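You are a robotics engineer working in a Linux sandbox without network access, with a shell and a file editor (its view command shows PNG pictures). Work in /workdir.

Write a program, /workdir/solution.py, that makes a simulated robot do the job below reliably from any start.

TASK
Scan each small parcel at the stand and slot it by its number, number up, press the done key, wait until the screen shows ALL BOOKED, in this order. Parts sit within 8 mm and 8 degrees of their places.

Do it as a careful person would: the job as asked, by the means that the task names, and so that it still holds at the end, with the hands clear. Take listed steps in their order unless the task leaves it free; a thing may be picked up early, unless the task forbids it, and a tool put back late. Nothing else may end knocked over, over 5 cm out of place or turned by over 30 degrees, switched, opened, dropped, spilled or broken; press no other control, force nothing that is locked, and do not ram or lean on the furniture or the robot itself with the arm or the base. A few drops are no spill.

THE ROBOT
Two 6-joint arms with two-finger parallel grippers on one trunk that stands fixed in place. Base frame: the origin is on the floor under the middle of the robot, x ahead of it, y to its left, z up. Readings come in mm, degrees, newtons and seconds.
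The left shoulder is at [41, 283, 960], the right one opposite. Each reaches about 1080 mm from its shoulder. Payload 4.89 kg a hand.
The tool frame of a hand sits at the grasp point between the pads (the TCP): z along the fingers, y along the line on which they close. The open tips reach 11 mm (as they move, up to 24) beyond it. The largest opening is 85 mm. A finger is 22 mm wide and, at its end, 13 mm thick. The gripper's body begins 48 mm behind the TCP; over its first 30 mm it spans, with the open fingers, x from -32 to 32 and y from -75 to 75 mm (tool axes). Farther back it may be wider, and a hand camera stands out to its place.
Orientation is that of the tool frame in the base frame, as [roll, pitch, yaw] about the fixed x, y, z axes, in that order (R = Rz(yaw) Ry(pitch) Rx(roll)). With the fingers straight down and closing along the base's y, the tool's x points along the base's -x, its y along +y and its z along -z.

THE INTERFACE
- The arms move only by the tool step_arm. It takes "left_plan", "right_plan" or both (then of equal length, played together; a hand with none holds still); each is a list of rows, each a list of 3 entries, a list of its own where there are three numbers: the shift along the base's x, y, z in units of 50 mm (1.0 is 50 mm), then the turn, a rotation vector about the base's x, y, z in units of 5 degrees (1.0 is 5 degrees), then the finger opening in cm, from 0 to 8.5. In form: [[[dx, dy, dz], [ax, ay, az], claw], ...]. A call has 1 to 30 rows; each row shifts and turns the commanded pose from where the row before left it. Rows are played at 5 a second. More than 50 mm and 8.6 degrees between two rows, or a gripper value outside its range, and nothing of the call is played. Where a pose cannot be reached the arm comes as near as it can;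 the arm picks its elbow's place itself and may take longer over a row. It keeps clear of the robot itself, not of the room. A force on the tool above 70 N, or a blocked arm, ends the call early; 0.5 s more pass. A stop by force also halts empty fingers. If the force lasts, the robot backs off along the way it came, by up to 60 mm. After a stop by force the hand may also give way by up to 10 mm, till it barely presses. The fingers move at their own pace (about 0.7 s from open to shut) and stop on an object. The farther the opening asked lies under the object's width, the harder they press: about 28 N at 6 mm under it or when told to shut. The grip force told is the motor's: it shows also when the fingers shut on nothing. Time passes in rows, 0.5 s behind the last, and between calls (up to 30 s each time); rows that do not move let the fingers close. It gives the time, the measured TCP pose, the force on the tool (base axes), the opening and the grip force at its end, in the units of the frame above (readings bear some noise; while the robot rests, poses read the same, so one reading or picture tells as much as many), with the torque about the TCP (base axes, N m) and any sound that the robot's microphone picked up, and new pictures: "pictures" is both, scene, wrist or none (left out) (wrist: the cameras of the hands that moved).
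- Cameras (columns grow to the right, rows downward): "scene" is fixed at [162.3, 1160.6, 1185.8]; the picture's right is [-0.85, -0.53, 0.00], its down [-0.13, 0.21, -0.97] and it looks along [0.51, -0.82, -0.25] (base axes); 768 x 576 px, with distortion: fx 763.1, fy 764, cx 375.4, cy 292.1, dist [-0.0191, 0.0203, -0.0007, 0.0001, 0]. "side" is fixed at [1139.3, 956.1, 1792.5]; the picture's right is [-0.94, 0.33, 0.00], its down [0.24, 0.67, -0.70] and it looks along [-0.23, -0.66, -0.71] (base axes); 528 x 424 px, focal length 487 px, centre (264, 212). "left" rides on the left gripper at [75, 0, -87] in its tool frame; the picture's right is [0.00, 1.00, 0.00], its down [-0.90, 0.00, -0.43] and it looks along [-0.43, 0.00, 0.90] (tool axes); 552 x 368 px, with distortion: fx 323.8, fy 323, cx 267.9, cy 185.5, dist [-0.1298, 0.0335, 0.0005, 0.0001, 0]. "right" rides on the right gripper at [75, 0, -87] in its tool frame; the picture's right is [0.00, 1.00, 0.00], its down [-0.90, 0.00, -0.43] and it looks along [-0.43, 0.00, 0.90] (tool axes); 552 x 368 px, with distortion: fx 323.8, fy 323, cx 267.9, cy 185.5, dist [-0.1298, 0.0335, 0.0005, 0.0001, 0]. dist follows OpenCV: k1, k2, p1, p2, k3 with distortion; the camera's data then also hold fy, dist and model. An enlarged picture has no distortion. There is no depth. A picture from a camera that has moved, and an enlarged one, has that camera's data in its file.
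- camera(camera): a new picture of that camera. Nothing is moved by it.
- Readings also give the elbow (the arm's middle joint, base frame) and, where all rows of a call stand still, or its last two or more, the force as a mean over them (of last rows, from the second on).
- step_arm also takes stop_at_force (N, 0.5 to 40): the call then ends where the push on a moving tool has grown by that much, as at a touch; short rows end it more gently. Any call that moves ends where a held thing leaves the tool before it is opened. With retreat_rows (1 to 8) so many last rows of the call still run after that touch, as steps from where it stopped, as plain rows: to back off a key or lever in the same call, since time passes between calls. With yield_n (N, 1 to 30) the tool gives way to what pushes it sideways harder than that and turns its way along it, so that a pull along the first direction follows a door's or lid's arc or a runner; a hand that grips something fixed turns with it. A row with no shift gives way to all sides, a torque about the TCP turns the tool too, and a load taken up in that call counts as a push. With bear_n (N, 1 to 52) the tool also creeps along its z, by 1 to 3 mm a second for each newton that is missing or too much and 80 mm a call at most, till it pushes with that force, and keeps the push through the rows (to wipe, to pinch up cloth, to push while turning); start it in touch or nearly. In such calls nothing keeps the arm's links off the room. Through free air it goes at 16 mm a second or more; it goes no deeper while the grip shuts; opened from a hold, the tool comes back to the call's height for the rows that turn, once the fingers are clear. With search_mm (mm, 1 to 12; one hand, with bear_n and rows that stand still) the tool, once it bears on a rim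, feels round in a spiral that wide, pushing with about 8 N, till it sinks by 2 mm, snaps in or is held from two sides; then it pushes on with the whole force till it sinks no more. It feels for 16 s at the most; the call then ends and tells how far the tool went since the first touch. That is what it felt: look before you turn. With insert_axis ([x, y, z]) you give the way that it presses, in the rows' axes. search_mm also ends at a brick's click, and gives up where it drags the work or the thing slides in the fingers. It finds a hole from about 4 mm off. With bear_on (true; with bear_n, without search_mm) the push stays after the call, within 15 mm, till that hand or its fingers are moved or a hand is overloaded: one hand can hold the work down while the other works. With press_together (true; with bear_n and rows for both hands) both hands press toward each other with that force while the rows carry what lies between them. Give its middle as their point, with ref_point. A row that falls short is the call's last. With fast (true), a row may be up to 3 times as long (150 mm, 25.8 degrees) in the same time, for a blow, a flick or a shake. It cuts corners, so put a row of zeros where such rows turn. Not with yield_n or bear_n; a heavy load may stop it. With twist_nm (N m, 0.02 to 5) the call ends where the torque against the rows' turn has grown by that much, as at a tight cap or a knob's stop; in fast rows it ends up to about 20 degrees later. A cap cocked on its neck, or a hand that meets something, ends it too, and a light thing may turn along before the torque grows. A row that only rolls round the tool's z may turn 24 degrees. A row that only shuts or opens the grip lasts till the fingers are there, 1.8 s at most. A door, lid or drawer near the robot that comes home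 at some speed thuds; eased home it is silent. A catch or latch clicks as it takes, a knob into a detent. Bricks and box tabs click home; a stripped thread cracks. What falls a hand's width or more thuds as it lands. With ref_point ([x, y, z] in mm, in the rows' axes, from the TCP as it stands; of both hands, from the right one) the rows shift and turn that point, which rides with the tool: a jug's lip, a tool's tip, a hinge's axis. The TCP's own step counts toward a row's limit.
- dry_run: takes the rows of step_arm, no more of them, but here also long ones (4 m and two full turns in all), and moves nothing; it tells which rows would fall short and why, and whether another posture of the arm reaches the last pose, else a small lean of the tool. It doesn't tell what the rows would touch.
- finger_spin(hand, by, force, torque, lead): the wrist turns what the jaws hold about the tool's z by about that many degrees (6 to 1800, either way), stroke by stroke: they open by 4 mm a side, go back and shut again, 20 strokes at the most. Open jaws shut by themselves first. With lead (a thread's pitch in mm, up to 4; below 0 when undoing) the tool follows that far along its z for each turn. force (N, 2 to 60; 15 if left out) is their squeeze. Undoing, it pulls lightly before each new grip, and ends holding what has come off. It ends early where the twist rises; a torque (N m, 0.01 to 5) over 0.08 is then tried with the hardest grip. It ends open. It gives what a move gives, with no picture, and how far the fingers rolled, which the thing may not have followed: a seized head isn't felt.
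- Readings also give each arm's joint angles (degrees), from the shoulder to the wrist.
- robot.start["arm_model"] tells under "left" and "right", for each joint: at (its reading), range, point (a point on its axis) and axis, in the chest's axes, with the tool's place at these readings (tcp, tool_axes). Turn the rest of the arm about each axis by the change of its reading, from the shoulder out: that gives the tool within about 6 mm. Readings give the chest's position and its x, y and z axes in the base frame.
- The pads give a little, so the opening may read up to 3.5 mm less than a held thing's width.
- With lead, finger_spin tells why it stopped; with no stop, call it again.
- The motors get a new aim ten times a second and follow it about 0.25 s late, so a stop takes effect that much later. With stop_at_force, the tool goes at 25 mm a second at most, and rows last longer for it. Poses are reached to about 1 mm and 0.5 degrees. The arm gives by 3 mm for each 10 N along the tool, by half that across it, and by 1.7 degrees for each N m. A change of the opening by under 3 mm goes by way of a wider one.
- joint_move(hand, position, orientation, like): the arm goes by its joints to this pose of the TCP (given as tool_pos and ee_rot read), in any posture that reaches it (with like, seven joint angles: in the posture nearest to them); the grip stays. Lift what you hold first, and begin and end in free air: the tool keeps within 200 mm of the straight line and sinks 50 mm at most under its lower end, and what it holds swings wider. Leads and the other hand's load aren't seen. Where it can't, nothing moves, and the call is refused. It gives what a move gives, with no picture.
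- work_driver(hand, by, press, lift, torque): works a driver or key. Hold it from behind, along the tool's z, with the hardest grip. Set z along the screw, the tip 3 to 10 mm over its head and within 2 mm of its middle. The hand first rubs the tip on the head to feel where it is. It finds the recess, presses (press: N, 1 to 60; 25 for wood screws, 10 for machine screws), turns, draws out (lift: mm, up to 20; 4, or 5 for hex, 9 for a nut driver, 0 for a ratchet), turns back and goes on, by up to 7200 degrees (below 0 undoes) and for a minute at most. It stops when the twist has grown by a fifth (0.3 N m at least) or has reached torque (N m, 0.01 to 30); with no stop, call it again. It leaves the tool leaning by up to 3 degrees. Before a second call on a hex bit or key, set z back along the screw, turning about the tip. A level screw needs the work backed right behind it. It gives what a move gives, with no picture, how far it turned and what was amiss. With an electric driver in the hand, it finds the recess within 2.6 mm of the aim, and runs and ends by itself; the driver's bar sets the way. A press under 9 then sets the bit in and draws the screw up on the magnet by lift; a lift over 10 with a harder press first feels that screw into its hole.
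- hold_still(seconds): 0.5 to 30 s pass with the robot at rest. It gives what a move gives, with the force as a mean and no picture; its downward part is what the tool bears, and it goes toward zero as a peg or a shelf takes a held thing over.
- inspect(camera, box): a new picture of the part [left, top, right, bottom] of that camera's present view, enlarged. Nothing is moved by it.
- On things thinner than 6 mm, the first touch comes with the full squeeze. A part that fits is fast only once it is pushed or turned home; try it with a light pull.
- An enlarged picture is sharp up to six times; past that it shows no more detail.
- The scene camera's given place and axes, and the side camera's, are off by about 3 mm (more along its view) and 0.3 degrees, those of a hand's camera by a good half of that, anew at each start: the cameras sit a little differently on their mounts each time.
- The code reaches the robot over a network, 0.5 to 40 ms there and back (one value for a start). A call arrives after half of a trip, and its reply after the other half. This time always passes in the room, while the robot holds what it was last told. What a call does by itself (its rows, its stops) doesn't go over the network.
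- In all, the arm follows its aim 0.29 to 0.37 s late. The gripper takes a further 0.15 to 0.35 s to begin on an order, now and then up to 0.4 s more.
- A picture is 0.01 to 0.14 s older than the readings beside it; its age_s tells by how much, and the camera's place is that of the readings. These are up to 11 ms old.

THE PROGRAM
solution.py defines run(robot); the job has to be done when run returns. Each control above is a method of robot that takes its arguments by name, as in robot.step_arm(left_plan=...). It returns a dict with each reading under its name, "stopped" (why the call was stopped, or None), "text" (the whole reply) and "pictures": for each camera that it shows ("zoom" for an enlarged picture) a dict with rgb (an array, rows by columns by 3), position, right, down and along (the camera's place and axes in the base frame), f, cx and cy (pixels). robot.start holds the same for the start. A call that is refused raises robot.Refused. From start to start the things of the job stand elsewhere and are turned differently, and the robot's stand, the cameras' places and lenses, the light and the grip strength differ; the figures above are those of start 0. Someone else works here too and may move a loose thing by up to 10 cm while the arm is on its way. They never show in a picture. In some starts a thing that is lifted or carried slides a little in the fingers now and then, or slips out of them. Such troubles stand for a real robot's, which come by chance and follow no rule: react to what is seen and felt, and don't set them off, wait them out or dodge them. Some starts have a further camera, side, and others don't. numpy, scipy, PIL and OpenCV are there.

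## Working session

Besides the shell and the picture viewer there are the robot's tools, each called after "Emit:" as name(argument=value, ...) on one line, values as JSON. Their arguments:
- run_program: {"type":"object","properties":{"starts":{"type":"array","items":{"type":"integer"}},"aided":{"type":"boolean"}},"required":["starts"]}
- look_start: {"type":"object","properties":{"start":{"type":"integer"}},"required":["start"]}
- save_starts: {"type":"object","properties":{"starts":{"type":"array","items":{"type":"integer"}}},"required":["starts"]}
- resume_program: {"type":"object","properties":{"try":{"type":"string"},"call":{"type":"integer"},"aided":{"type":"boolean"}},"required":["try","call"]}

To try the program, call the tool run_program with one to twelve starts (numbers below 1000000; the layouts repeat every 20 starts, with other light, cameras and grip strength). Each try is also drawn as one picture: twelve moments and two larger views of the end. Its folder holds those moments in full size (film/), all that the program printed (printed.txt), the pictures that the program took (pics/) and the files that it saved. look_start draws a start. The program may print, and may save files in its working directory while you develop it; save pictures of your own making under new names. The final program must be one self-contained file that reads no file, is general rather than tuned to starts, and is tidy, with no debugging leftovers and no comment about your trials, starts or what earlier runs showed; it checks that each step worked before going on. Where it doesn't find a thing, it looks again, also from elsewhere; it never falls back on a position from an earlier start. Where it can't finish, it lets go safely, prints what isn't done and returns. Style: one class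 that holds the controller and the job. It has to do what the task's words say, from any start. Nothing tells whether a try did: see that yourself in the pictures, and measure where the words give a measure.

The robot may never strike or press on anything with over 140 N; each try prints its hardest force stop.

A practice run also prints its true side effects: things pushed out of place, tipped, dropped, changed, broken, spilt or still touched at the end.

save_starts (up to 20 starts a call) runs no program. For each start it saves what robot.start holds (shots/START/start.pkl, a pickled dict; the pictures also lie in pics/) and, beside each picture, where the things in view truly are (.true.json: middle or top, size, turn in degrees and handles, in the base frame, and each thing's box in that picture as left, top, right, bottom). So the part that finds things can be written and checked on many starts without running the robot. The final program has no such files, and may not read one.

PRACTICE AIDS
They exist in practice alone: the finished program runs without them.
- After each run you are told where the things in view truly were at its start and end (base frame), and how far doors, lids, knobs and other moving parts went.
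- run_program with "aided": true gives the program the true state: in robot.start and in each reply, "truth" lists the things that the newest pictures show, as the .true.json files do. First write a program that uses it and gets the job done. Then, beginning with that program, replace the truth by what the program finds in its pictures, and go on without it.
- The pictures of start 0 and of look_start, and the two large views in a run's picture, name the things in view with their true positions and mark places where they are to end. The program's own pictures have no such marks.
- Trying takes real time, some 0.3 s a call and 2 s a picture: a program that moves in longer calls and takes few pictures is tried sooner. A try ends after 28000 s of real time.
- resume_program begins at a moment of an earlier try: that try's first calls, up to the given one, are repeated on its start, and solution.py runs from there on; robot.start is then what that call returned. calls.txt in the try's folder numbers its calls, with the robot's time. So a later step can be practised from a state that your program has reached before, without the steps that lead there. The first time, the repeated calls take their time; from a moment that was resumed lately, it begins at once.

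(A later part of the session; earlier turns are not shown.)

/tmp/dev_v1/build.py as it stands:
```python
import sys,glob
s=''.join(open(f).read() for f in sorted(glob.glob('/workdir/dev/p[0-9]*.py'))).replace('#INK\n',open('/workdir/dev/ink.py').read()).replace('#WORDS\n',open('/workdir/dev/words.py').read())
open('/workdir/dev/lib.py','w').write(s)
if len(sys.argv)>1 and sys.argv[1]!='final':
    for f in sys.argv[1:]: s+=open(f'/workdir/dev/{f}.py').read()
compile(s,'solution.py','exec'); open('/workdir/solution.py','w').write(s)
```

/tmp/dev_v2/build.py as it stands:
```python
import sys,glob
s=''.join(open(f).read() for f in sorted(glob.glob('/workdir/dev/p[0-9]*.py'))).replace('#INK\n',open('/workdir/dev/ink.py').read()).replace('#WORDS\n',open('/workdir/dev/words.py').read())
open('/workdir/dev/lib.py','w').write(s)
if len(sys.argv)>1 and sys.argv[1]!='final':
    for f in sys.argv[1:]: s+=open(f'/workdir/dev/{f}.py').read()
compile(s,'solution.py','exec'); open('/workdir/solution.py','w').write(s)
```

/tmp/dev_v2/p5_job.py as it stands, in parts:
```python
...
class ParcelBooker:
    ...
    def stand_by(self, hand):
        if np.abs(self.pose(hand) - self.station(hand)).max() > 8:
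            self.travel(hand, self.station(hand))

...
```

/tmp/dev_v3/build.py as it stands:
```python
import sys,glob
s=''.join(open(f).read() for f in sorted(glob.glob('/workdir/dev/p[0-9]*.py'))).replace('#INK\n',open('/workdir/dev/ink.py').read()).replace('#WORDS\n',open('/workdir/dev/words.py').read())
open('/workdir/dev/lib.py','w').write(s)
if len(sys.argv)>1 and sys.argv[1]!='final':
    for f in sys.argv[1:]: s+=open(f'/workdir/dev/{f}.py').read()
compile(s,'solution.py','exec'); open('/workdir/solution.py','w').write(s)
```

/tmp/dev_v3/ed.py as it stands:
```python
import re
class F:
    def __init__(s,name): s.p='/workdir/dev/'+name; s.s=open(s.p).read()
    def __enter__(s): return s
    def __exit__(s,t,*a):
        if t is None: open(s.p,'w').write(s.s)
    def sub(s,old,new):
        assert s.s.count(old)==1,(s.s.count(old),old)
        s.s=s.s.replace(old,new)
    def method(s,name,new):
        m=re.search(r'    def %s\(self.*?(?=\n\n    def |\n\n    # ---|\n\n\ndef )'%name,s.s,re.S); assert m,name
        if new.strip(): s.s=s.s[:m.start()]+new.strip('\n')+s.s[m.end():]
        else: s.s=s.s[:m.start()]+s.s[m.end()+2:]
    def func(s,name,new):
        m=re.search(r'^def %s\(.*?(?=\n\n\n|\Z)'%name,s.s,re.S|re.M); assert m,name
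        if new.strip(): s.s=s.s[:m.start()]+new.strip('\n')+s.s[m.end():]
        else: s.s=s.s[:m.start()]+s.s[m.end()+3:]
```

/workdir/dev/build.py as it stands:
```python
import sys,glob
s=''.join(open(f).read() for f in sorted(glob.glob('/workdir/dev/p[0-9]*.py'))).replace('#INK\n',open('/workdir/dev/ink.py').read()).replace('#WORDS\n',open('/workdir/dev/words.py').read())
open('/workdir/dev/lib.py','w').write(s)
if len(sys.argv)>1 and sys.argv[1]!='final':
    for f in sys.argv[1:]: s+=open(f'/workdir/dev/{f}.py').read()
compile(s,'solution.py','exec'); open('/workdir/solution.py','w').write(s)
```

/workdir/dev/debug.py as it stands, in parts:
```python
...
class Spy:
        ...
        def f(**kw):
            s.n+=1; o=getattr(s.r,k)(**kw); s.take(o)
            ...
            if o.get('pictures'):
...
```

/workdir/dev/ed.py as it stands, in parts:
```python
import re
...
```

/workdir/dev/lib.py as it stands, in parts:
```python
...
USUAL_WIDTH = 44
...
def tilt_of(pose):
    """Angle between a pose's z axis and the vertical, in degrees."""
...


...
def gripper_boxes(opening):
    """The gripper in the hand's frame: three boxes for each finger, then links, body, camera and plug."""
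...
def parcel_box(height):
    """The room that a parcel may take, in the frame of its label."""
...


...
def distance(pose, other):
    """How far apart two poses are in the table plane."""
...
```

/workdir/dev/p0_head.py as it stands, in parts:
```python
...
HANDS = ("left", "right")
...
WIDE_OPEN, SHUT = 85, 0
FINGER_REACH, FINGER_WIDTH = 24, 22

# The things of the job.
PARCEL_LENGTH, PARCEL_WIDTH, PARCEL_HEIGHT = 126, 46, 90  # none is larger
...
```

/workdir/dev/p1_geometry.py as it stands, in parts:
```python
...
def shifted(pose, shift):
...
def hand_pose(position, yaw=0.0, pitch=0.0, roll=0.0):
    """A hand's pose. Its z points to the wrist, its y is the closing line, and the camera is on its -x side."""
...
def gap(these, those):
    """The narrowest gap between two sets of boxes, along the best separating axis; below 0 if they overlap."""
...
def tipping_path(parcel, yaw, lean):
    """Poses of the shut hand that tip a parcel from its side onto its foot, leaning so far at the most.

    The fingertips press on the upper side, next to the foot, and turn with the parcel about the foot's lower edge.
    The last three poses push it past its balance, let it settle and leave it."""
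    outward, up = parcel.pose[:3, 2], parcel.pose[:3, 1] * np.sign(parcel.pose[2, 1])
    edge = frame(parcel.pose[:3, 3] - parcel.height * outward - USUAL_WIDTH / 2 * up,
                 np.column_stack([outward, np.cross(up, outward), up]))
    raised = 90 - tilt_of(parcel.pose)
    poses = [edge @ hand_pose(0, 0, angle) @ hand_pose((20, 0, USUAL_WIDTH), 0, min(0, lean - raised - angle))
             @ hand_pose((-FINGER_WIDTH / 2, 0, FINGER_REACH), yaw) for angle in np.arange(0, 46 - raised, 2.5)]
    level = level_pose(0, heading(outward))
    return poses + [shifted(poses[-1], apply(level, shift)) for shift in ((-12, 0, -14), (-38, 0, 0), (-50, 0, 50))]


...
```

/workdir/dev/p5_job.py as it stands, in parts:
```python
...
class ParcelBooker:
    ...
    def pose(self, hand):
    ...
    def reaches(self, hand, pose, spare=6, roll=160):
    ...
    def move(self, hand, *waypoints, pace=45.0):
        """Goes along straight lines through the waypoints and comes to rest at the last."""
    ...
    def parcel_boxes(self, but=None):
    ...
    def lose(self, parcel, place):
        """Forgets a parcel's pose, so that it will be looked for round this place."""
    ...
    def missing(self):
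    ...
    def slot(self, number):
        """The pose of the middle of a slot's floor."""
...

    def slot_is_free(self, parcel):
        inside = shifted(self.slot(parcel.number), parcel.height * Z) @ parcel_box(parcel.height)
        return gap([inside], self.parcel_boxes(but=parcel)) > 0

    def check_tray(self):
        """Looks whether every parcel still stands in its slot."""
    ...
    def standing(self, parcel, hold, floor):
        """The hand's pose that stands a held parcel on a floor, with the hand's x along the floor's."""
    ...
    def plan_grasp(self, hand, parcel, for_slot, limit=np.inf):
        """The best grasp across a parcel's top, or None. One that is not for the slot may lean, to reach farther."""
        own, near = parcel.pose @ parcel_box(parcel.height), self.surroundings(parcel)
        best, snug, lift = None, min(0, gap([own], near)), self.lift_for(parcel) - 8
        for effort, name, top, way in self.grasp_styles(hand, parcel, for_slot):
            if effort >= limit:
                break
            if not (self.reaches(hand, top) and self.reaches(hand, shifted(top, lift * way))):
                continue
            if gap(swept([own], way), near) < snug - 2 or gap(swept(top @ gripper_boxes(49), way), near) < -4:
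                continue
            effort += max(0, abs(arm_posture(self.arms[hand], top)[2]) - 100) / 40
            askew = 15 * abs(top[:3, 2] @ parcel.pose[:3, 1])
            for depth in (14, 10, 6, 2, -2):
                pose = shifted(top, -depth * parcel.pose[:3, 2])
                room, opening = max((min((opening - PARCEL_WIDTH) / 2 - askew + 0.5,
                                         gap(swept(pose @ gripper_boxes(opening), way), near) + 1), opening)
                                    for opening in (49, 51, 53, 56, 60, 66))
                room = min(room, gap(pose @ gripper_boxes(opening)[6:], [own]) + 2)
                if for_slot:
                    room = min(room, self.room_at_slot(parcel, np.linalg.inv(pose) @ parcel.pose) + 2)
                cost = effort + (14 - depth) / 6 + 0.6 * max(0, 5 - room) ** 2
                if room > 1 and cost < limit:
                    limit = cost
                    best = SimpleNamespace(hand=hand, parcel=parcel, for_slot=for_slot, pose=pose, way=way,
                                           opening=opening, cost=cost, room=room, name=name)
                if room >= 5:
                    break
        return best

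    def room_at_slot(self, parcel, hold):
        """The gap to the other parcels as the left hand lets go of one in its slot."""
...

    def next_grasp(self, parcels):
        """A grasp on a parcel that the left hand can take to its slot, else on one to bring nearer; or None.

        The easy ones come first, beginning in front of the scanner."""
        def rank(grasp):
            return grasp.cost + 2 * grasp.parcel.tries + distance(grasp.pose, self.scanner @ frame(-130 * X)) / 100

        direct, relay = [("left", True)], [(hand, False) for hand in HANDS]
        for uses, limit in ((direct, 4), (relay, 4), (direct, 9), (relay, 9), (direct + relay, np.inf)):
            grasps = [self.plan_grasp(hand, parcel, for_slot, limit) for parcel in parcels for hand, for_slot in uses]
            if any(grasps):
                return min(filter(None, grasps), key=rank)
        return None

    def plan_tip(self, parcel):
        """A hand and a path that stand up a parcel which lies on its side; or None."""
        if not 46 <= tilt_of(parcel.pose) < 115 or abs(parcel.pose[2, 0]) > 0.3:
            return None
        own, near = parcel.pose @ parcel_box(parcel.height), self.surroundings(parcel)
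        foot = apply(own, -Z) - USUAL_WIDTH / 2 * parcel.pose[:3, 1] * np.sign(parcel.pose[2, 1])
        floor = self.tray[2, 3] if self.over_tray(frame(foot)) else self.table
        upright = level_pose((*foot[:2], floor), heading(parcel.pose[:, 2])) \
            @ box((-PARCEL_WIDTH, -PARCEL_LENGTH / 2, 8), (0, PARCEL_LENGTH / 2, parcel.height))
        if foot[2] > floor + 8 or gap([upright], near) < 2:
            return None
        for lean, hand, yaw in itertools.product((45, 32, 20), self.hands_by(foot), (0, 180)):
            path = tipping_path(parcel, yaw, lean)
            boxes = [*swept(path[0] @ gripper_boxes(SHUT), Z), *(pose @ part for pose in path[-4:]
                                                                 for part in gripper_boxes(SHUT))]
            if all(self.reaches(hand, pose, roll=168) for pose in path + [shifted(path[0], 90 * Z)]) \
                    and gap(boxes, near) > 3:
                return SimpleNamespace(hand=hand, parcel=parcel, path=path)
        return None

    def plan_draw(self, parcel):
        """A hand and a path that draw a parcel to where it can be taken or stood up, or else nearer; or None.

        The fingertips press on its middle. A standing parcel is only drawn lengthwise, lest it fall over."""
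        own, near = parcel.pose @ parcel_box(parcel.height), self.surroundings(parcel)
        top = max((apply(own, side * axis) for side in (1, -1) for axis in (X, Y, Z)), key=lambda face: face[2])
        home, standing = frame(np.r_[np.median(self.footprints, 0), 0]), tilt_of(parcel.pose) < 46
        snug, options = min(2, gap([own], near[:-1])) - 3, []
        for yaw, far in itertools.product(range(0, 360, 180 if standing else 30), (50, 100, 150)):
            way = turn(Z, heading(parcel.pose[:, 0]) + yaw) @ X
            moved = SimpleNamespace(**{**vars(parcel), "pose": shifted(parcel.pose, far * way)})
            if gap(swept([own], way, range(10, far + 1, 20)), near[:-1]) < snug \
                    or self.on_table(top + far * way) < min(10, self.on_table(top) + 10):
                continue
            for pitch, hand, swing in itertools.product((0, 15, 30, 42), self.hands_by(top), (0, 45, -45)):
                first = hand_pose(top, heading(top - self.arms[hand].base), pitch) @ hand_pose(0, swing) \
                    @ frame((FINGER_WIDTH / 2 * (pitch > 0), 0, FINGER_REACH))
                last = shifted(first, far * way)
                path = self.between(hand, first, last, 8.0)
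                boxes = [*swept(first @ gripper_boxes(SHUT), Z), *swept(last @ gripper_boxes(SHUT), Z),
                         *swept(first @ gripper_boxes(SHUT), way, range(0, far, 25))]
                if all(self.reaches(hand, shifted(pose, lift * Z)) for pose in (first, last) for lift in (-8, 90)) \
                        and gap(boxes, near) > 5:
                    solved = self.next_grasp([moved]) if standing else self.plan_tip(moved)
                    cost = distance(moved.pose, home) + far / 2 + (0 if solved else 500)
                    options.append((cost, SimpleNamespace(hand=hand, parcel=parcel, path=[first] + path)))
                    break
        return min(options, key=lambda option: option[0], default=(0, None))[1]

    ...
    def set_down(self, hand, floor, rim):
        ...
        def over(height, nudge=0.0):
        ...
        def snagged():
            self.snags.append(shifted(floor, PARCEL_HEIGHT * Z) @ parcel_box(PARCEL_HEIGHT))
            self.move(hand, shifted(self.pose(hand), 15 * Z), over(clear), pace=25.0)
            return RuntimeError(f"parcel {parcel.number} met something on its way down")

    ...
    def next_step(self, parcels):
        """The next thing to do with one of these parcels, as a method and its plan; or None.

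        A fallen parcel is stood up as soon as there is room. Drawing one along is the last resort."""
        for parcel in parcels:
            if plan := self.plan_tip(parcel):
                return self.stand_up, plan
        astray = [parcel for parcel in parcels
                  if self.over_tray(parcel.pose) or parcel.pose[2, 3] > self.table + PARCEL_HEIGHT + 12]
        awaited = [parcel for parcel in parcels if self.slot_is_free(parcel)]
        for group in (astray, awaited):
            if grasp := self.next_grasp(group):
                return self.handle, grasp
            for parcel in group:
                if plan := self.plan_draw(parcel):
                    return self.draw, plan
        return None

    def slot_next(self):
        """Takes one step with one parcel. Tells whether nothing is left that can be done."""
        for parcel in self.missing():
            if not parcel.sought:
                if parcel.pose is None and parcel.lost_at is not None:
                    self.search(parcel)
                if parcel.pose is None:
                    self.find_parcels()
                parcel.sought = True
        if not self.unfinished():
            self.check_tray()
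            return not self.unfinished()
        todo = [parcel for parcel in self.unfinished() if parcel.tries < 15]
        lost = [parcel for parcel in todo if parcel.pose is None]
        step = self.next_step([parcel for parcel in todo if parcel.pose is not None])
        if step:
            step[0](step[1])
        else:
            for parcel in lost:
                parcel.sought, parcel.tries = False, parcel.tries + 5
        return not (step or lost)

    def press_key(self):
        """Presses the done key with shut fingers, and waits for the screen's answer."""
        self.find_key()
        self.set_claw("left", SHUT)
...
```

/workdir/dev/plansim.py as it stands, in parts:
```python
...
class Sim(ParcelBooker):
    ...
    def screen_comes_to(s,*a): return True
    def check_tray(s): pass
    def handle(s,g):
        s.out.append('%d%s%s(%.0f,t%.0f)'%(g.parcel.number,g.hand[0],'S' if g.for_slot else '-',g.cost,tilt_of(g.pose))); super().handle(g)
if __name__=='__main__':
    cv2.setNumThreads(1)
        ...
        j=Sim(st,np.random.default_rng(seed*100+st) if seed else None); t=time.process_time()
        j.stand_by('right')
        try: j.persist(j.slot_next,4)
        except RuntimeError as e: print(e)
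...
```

```bash
cd /workdir/dev; cat > /tmp/e4.py <<'EOF'
import sys; sys.path.insert(0,'/workdir/dev')
from ed import F
with F('p1_geometry.py') as f: f.sub("hand_pose((20, 0, USUAL_WIDTH)","hand_pose((24, 0, USUAL_WIDTH)")
with F('p5_job.py') as f:
    f.sub("return gap([inside], self.parcel_boxes(but=parcel)) > 0","return gap([inside], self.parcel_boxes(but=parcel) + self.snags) > 0")
    f.sub('''            step[0](step[1])
        else:
            for parcel in lost:
                parcel.sought, parcel.tries = False, parcel.tries + 5
        return not (step or lost)
''','''            step[0](step[1])
        elif lost or self.snags:
            self.snags.clear()
            for parcel in lost:
                parcel.sought, parcel.tries = False, parcel.tries + 5
        else:
            return True
        return False
''')
    f.sub('''            self.move(hand, shifted(self.pose(hand), 15 * Z), over(clear), pace=25.0)
            return RuntimeError''','''            for lost in self.missing():
                self.lose(lost, floor[:3, 3])
            self.move(hand, shifted(self.pose(hand), 15 * Z), over(clear), pace=25.0)
            return RuntimeError''')
EOF
python3 /tmp/e4.py; python3 build.py debug state exp2
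```

```text
(no output)
```

Emit:
resume_program(try="runs/011_start19", call=861, aided=true)

```text
start 19: the program ran to its end; ended at 2293 s after 509 calls; force stops 0; side effects: none; picture: runs/022_start19/film.png
truly, at the start (base frame, mm): small parcel middle [715.0, -25.0, 776.0], turned -144.0 degrees; small parcel middle [782.0, -132.0, 783.0], turned 179.0 degrees; small parcel middle [710.0, -204.0, 780.0], turned 170.0 degrees; small parcel middle [717.0, -284.0, 777.0], turned -177.0 degrees; small parcel middle [723.0, -366.0, 784.0], turned -11.0 degrees; small parcel middle [920.0, -19.0, 781.0], turned -159.0 degrees; small parcel middle [955.0, -117.0, 778.0], turned 9.0 degrees; small parcel middle [866.0, -210.0, 785.0], turned 180.0 degrees; small parcel middle [885.0, -280.0, 782.0], turned 2.0 degrees; small parcel middle [1006.0, -356.0, 779.0], turned -71.0 degrees; done key middle [723.0, 60.0, 764.0], slid to -0.0 (shut 0.0, open 3.0); arrivals screen middle [1125.0, -170.0, 870.0], turned -90.0 degrees
truly, at the end (base frame, mm): small parcel middle [748.0, -88.0, 776.0], turned -180.0 degrees; small parcel middle [716.0, 398.0, 789.0], turned 180.0 degrees; small parcel middle [869.0, 187.0, 786.0], turned 179.0 degrees; small parcel middle [714.0, 187.0, 783.0], turned -180.0 degrees; small parcel middle [718.0, 327.0, 790.0], turned 0.0 degrees; small parcel middle [873.0, 256.0, 787.0], turned 179.0 degrees; small parcel middle [717.0, 467.0, 784.0], turned -1.0 degrees; small parcel middle [872.0, 467.0, 791.0], turned -180.0 degrees; small parcel middle [715.0, 257.0, 788.0], turned 0.0 degrees; small parcel middle [871.0, 326.0, 785.0], turned 180.0 degrees; done key middle [723.0, 60.0, 764.0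], slid to -0.0 (shut 0.0, open 3.0); arrivals screen middle [1125.0, -170.0, 870.0], turned -90.0 degrees; arrivals notice middle [1056.0, 291.0, 834.0], turned -96.0 degrees
truly, parts that move: done key slides from 0 (shut) to 3 (open) mm: -0 at the start, -0 to 2.7 on the way, -0 at the end
 [  0.  -0. -14.] [749.  -86.1 796.6]
[2004s c329]   approach: update [-0.3  0.   0.2] error [-0.3  1.  -1.2] room 10.5 open 66
[2028s c345] HANDLE 7 left relay cost 0.0 room 10.5 open 66 tilt 0 way 0.0 [  0.   0. -14.] [748.4 -86.2 796.9]
[2032s c347]   approach: update [-0.1  0.   0. ] error [ 0.4  1.8 -1.1] room 10.5 open 66
[2058s c365] HANDLE 7 left relay cost 0.0 room 10.5 open 66 tilt 0 way 0.0 [  0.   0. -14.] [749.2 -86.  796.9]
[2062s c367]   approach: update [-0.2 -0.  -0.2] error [ 0.   1.9 -1.2] room 10.5 open 66
[2087s c385] HANDLE 7 left relay cost 0.0 room 10.5 open 66 tilt 0 way 0.0 [  0.   0. -14.] [748.  -86.5 797.2]
[2090s c387]   approach: update [ 0.  -0.  -0.1] error [ 0.1  1.5 -0.9] room 10.5 open 66
[2118s c407] HANDLE 8 right relay cost 28.6 room 1.0 open 66 tilt 45 way 0.0 [-44.   0. -14.] [1017.4 -302.1  804. ]
[2130s c412] TROUBLE parcel 8 can't be taken that way any more ([1036.0, -342.0, 779.0], -65.0, 0) [1017.  -302.9  943.7]
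[2133s c413] DRAW 8 right [-63.9 135.7   0. ] lean 30 ([1036.0, -342.0, 779.0], -65.0, 0)
[2146s c417]   touch [ 0.4 -0.5 10.7]
[2156s c422]   drawn ([977.0, -210.0, 779.0], -65.0, 0)
[2159s c424]   search 8 (array([ 977.3, -211.4,  820.6]), 0) ([977.0, -210.0, 779.0], -65.0, 0)
[2159s c424] HANDLE 8 right relay cost 6.0 room 9.2 open 66 tilt 28 way 0.0 [  0.   0. -14.] [ 977.3 -211.4  806.6]
[2165s c426]   approach: update [ 0.4  1.2 -1.3] error [ 0.8 -0.1  1.3] room 9.2 open 66
[2193s c444] HANDLE 8 left slot cost 0.6 room 4.0 open 66 tilt 0 way 0.0 [  0.   0. -14.] [848.2  64.1 806. ]
[2200s c447]   approach: update [-0.9  2.  -1.8] error [-0.8  2.1  0.1] room 6.1 open 66
c461 step_arm ['heard: thud', 'stopped in row 4 (left hand): the held thing left the tool; the commanded pose is now the measured one']
[2222s c461] TROUBLE parcel 8 slipped out of the left hand ([786.0, 43.0, 779.0], 90.0, 0) [778.5  28.7 947.2]
[2222s c463] SLIP {'name': 'small parcel', 'centre': [786.0, 43.0, 779.0], 'size': [122.0, 44.0, 78.0], 'yaw': 90.0, 'tilt': 0, 'foot_top_z': [740.0, 818.0]}
[2228s c466]   search 8 (array([785.5,  43.7, 817.8]), 0) ([786.0, 43.0, 779.0], 90.0, 0)
[2228s c466] HANDLE 8 left slot cost 0.7 room 5.8 open 66 tilt 0 way 0.0 [  0.   0. -10.] [785.5  43.7 807.8]
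[2234s c468]   approach: update [ 0.7 -0.4 -0.5] error [ 0.2  0.3 -0.7] room 5.4 open 66
[2275s c496]   slotted [-0.3 -0.9 77.3] -0.1 ([871.0, 326.0, 785.0], 180.0, 0)
c505 step_arm ['heard: click']
[2288s c505]   touch [ 0.4 -0.6 10.7]
```

```bash
cd /workdir/runs/022_start19; grep -v "screen\|hold " log.txt | head -48 | cut -c1-190; tail -5 log.txt | cut -c1-200
```

```text
[1473s c8]   search 4 (array([ 795.8, -159. ,  758.1]), 90) ([798.0, -118.0, 761.0], -7.0, 90)
[1504s c21]   body 6 (array([922.2, 420.1, 818. ]), 100) ([926.0, 420.0, 795.0], 102.0, 90) 21s
[1539s c27]   search 7 (array([957.7, 426.4, 796. ]), 90) ([926.0, 420.0, 795.0], 102.0, 90)
[1539s c27] TIP 7 left label [957.7 426.4 796. ] n 10 tilt 90 lean 32 ([926.0, 420.0, 795.0], 102.0, 90)
[1549s c31]   touch [ 0.1 -0.6  9.8]
[1564s c38]   tipped ([886.0, 412.0, 810.0], 100.0, 0)
[1567s c40]   search 7 (array([886.2, 412.7, 845.4]), 0) ([886.0, 412.0, 810.0], 100.0, 0)
[1567s c40] HANDLE 7 left slot cost 0.0 room 10.5 open 66 tilt 0 way 0.0 [  0.   0. -14.] [886.2 412.7 831.4]
[1573s c42]   approach: update [-1.1  0.3  0.1] error [-0.9  0.9 -0.5] room 10.5 open 66
c52 step_arm ['heard: thud', 'stopped in row 15 (left hand): the held thing left the tool; the commanded pose is now the measured one']
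[1589s c52] TROUBLE parcel 7 slipped out of the left hand ([812.0, 35.0, 776.0], 90.0, 0) [812.9  30.5 935.8]
[1589s c54] SLIP {'name': 'small parcel', 'centre': [812.0, 35.0, 776.0], 'size': [114.0, 42.0, 72.0], 'yaw': 90.0, 'tilt': 0, 'foot_top_z': [740.0, 812.0]}
[1595s c57]   search 7 (array([811.6,  35.6, 811.1]), 0) ([812.0, 35.0, 776.0], 90.0, 0)
[1595s c57] HANDLE 6 left slot cost 0.0 room 10.5 open 66 tilt 0 way 0.0 [  0.   0. -14.] [742.2 -41.2 815.8]
[1599s c59]   approach: update [ 0.7 -0.  -0.2] error [-0.   1.7 -0.5] room 10.5 open 66
[1640s c86]   slotted [ 0.   0.3 89.5] -0.0 ([872.0, 467.0, 791.0], -180.0, 0)
[1640s c86] HANDLE 7 left relay cost 0.0 room 10.5 open 66 tilt 0 way 0.0 [  0.   0. -14.] [811.6  35.6 797.1]
[1645s c88]   approach: update [ 0.5 -0.2 -0.2] error [ 0.1  0.4 -1.1] room 10.5 open 66
[1674s c107] TIP 4 left label [ 795.8 -159.   758.1] n -98 tilt 90 lean 32 ([798.0, -118.0, 761.0], -7.0, 90)
[1686s c112]   touch [ 0.5 -0.6 13.9]
[1700s c119]   tipped ([803.0, -73.0, 782.0], -8.0, 0)
[1708s c122]   search 4 (array([804.5, -73.6, 824.9]), 0) ([803.0, -73.0, 782.0], -8.0, 0)
[1708s c122] HANDLE 4 left slot cost 1.3 room 6.1 open 66 tilt 0 way 0.0 [-12.   0. -10.] [792.6 -72.  814.9]
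[1716s c125]   approach: update [-0.6  2.2 -2.4] error [ 0.9  1.6 -1.6] room 6.1 open 66
[1758s c154]   slotted [-0.1 -0.3 82.8] 0.4 ([715.0, 257.0, 788.0], 0.0, 0)
[1758s c154] HANDLE 7 left relay cost 0.0 room 10.5 open 66 tilt 0 way 0.0 [  0.   0. -14.] [849.   62.7 797.1]
[1761s c156]   approach: update [-0.5  0.8 -0.3] error [ 0.4  1.6 -1.2] room 10.5 open 66
[1789s c175] HANDLE 7 left relay cost 0.0 room 10.5 open 66 tilt 0 way 0.0 [  0.   0. -14.] [748.1 -86.1 797. ]
[1792s c177]   approach: update [0.1 0.2 0.2] error [ 0.2  1.  -0.8] room 10.5 open 66
[1821s c198] HANDLE 7 left relay cost 0.0 room 10.5 open 66 tilt 0 way 0.0 [  0.   0. -14.] [747.5 -86.3 796.6]
[1823s c200]   approach: update [0.  0.5 0.6] error [ 0.6  1.2 -0.7] room 10.5 open 66
[1847s c216] HANDLE 7 left relay cost 0.0 room 10.5 open 66 tilt 0 way 0.0 [  0.   0. -14.] [748.3 -85.9 797.3]
[1849s c218]   approach: update [-0.3  0.1  0. ] error [ 0.1  1.2 -0.7] room 10.5 open 66
[1882s c242] HANDLE 7 left relay cost 0.0 room 10.5 open 66 tilt 0 way 0.0 [  0.   0. -14.] [748.8 -85.9 796.6]
[1885s c244]   approach: update [-0.1  0.   0.3] error [ 0.7  1.1 -1.1] room 10.5 open 66
[1912s c263] HANDLE 7 left relay cost 0.0 room 10.5 open 66 tilt 0 way 0.0 [  0.   0. -14.] [747.9 -86.  797.4]
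[1915s c265]   approach: update [ 0.3 -0.1 -0.4] error [ 0.2  1.  -1. ] room 10.5 open 66
[1941s c283] HANDLE 7 left relay cost 0.0 room 10.5 open 66 tilt 0 way 0.0 [  0.   0. -14.] [748.3 -86.5 797. ]
[1944s c285]   approach: update [-0.2 -0.1  0.1] error [ 0.2  1.4 -0.9] room 10.5 open 66
[1972s c305] HANDLE 7 left relay cost 0.0 room 10.5 open 66 tilt 0 way 0.0 [  0.  -0. -14.] [749.1 -86.  797.1]
[1975s c307]   approach: update [0.1 0.1 0. ] error [ 0.2  1.  -0.9] room 10.5 open 66
[2002s c327] HANDLE 7 left relay cost 0.0 room 10.5 open 66 tilt 0 way 0.0 [  0.  -0. -14.] [749.  -86.1 796.6]
[2004s c329]   approach: update [-0.3  0.   0.2] error [-0.3  1.  -1.2] room 10.5 open 66
[2028s c345] HANDLE 7 left relay cost 0.0 room 10.5 open 66 tilt 0 way 0.0 [  0.   0. -14.] [748.4 -86.2 796.9]
[2032s c347]   approach: update [-0.1  0.   0. ] error [ 0.4  1.8 -1.1] room 10.5 open 66
[2058s c365] HANDLE 7 left relay cost 0.0 room 10.5 open 66 tilt 0 way 0.0 [  0.   0. -14.] [749.2 -86.  796.9]
[2062s c367]   approach: update [-0.2 -0.  -0.2] error [ 0.   1.9 -1.2] room 10.5 open 66
[2087s c385] HANDLE 7 left relay cost 0.0 room 10.5 open 66 tilt 0 way 0.0 [  0.   0. -14.] [748.  -86.5 797.2]
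[2261s c487]   hold True [0.6 1.7 9.5] change [ 0.6  1.5 -0.1] [-0.  -0.1 -0.1]
[2275s c496]   slotted [-0.3 -0.9 77.3] -0.1 ([871.0, 326.0, 785.0], 180.0, 0)
c505 step_arm ['heard: click']
[2288s c505]   touch [ 0.4 -0.6 10.7]
[2293s c509]   screen ['ALL', 'BOOKED'] 10
```

```bash
cd /workdir/dev; cat > /tmp/e5.py <<'EOF'
import sys; sys.path.insert(0,'/workdir/dev')
from ed import F
with F('p5_job.py') as f:
    f.sub('''            for depth in (14, 10, 6, 2, -2):
''','''            depths = self.depths_for_slot(parcel, np.linalg.inv(top) @ parcel.pose) if for_slot else GRASP_DEPTHS[:-1]
            for depth in depths:
''')
    f.sub('''                if for_slot:
                    room = min(room, self.room_at_slot(parcel, np.linalg.inv(pose) @ parcel.pose) + 2)
                cost = effort + (14 - depth) / 6 + 0.6 * max(0, 5 - room) ** 2
''','''                cost = effort + (depths[0] - depth) / 6 + 0.6 * max(0, 5 - room) ** 2
''')
    f.method('room_at_slot','''
    def depths_for_slot(self, parcel, hold):
        """How deep the left hand may take a parcel, beginning from this hold, and still have room at its slot."""
        level = self.standing(parcel, hold, self.slot(parcel.number))
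        if not self.reaches("left", shifted(level, PARCEL_HEIGHT * Z), 2):
            return []
        others = self.parcel_boxes(but=parcel) + self.snags
        if gap([level @ hold @ parcel_box(parcel.height)], others) < 0:
            return []
        rooms = [gap(shifted(level, -depth * Z) @ gripper_boxes(PARCEL_WIDTH + 6), others) for depth in GRASP_DEPTHS]
        return [depth for depth, room in zip(GRASP_DEPTHS, rooms) if room > np.clip(max(rooms) - 5, -1, 2.5)]
''')
    f.method('slot_is_free','')
    f.sub("if self.slot_is_free(parcel)]","if self.depths_for_slot(parcel, np.eye(4))]")
    f.sub('''    def next_grasp(self, parcels):''','''    def next_grasp(self, parcels, limits=(4, 9)):''')
    f.sub('''        direct, relay = [("left", True)], [(hand, False) for hand in HANDS]
        for uses, limit in ((direct, 4), (relay, 4), (direct, 9), (relay, 9), (direct + relay, np.inf)):
''','''        for limit, uses in itertools.product(limits, ([("left", True)], [(hand, False) for hand in HANDS])):
''')
    f.sub('''                if plan := self.plan_draw(parcel):
                    return self.draw, plan
''','''                if plan := self.plan_draw(parcel):
                    return self.draw, plan
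            if grasp := self.next_grasp(group, [np.inf]):
                return self.handle, grasp
''')
with F('p0_head.py') as f: f.sub("FINGER_REACH, FINGER_WIDTH = 24, 22\n","FINGER_REACH, FINGER_WIDTH = 24, 22\nGRASP_DEPTHS = (14, 10, 6, 2, -2, -6)  # of the grasp point under a parcel's top\n")
with F('plansim.py') as f:
    f.sub("        j.stand_by('right')\n","")
    f.sub("    def check_tray(s): pass\n","""    def check_tray(s): pass
    def draw(s,g):
        p=g.parcel; d=(g.path[-1]-g.path[0])[:3,3]; s.out.append('%d%sDRAW(%.0f,t%.0f)'%(p.number,g.hand[0],np.linalg.norm(d),tilt_of(g.path[0]))); p.pose=shifted(p.pose,d); p.tries+=1
""")
EOF
python3 /tmp/e5.py; python3 build.py debug; (timeout 560 python3 plansim.py 0 10 0 > /tmp/a.txt 2>&1 &  timeout 560 python3 plansim.py 10 20 0 > /tmp/b.txt 2>&1; wait); cat /tmp/a.txt /tmp/b.txt | sed -E 's/[0-9]+lS\([01],t0\)/./g; s/[0-9]+r-\([01],t0\)/,/g' | cut -c1-260
```

```text
0 17s . . 10lS(1,t10) , . , . , . , . , . , . 9r-(3,t20) . LEFT []
1 20s . . . 9r-(2,t10) . , . , . , . 1r-(3,t0) . 6r-(1,t10) . , . LEFT []
2 54s . . 9lS(2,t10) , . , . 10lS(6,t10) , . 1l-(5,t28) . 8r-(6,t0) . , . LEFT []
3 17s . . 9lS(1,t10) , . , . , . , . , . 8r-(1,t10) . 1r-(8,t22) . LEFT []
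4 16s . . 2lS(1,t10) , . , . , . , . , . , . , . LEFT []
5 18s . . . . 5lS(3,t10) , . , . , . 4r-(1,t10) . 1l-(4,t20) . LEFT []
6 18s . . , . , . , . , . 9r-(3,t20) . 6r-(1,t10) . , . 8r-(1,t10) . LEFT []
7 17s . . 10lS(1,t10) , . , . 6r-(1,t10) . , . 9l-(3,t20) . , . , . LEFT []
8 21s . . . , . , . , . , . 3r-(3,t0) . , . 1rDRAW(50,t42) 1l-(6,t36) . LEFT []
9 23s . . . 1lS(3,t10) , . , . , . 5lS(1,t10) 4r-(6,t36) . 9rDRAW(50,t30) 9l-(8,t44) . LEFT []
10 18s . . . . 9l-(3,t0) . , . , . , . 6r-(2,t10) . 1r-(2,t20) . LEFT []
11 19s . . , . , . , . , . , . , . , . , . LEFT []
12 20s . . 9r-(2,t10) . , . , . , . , . , . , . , . LEFT []
13 18s . . . 10lS(1,t10) , . 1r-(1,t10) . , . , . , . , . LEFT []
14 13s . . 10lS(3,t10) , . , . , . , . 9l-(3,t20) . , . 8r-(2,t20) . LEFT []
15 17s . . . 10lS(1,t10) , . , . , . , . , . , . LEFT []
16 18s 2lS(1,t10) 7lS(1,t10) , . , . , . , . , . 4r-(1,t10) . 9r-(4,t20) . LEFT [(10, array([ 757., -259.]), 172)]
17 14s . . . 1lS(1,t10) 5lS(4,t10) , . , . , . 9l-(3,t20) . , . LEFT []
18 23s . 9lS(2,t10) , . , . , . , . , . , . , . 1r-(3,t20) . LEFT []
19 16s . 2lS(1,t10) . 9r-(2,t10) . , . , . 1r-(2,t10) . , . , . 8r-(7,t14) . LEFT []
```

```bash
cd /workdir/dev; cat > /tmp/e6.py <<'EOF'
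import sys; sys.path.insert(0,'/workdir/dev')
from ed import F
with F('p5_job.py') as f:
    f.sub('''        awaited = [parcel for parcel in parcels if self.depths_for_slot(parcel, np.eye(4))]
''','''        awaited = [parcel for parcel in parcels
                   if any(self.depths_for_slot(parcel, hand_pose(0, 0, pitch)) for pitch in (0, 10, -10))]
''')
    f.sub("cost = distance(moved.pose, home) + far / 2 + (0 if solved else 500)","cost = distance(moved.pose, home) + far / 2 + 40 * (solved.cost if solved else 15)")
    f.sub("return SimpleNamespace(hand=hand, parcel=parcel, path=path)","return SimpleNamespace(hand=hand, parcel=parcel, path=path, cost=(45 - lean) / 20)")
EOF
python3 /tmp/e6.py; python3 build.py debug; (timeout 570 sh -c "python3 plansim.py 8 10 0; python3 plansim.py 16 17 0;  python3 plansim.py 0 10 1" > /tmp/a.txt 2>&1 &  timeout 570 python3 plansim.py 10 20 1 > /tmp/b.txt 2>&1; wait); cat /tmp/a.txt /tmp/b.txt | sed -E 's/[0-9]+lS\([01],t0\)/./g; s/[0-9]+r-\([01],t0\)/,/g' | cut -c1-260
```

```text
8 21s . . . , . , . , . , . 3r-(3,t0) . , . 1rDRAW(150,t42) . LEFT []
9 18s . . . 1lS(3,t10) , . , . , . 5lS(1,t10) 4r-(6,t36) . 9rDRAW(150,t30) . LEFT []
16 16s 2lS(1,t10) 7lS(1,t10) , . , . , . , . , . , . 4r-(1,t10) . 9r-(4,t20) . LEFT []
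0 10s . . 1lS(2,t10) 10lS(1,t10) , . , . , . , . , . 9r-(3,t20) . LEFT []
1 25s . 9r-(2,t10) . , . , . , . 1r-(3,t0) . 6r-(1,t10) . 2l-(3,t0) . . 8r-(1,t10) . LEFT []
2 91s . . 9lS(2,t10) , . , . 1l-(5,t28) . 8r-(6,t0) . , . 5rDRAW(100,t0) 10lS(1,t10) , . LEFT []
3 15s . . 9lS(1,t10) , . , . , . , . , . 8r-(1,t10) . 1r-(8,t22) . LEFT []
4 15s . . 2lS(1,t10) , . , . , . , . 4r-(1,t10) . , . , . LEFT []
5 16s . . . . 5lS(3,t10) , . , . , . 4r-(1,t10) . 1l-(4,t20) . LEFT []
6 32s . . , . , . , . 9r-(3,t20) . 6r-(1,t10) . , . 3r-(8,t10) . , . LEFT []
7 16s . . 10lS(1,t10) , . 6r-(1,t10) . , . , . 1l-(4,t0) . 9l-(3,t20) . , . LEFT []
8 22s . . . , . , . 6r-(4,t0) . , . 3r-(3,t0) . , . 1rDRAW(150,t42) . LEFT []
9 11s . . . 1lS(3,t10) 5lS(1,t10) , . , . , . 4r-(6,t36) . 9l-(8,t22) . LEFT []
10 16s . . . . , . , . 6r-(2,t10) . 1r-(2,t20) . , . 9l-(9,t36) . LEFT []
11 14s . . , . , . , . , . , . , . , . , . LEFT []
12 21s . , . 9r-(2,t10) . , . , . , . , . , . , . 8r-(2,t20) . LEFT []
13 74s . 7lS(3,t0) , . 1r-(1,t10) . , . , . , . , . 2rDRAW(50,t0) . . LEFT []
14 11s . . 10lS(3,t10) , . , . , . , . 9l-(3,t20) . , . 8r-(2,t20) . LEFT []
15 23s . . 10lS(1,t10) , . 9l-(3,t20) . , . , . , . 4rDRAW(100,t0) , . , . LEFT []
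16 19s . 7lS(1,t10) , . , . , . , . , . , . 4r-(1,t10) . 9r-(4,t20) . LEFT []
17 12s . . . 1lS(1,t10) 5lS(4,t10) , . , . , . 9l-(3,t20) . , . LEFT []
18 37s . 9lS(2,t10) , . , . , . , . , . 1r-(3,t20) . 10r-(4,t0) . , . LEFT []
19 25s . 2lS(1,t10) . 9r-(2,t10) . , . , . 1r-(2,t10) . , . 3r-(8,t10) . , . LEFT []
```

```bash
cd /workdir/dev; python3 build.py debug
```

```text
(no output)
```

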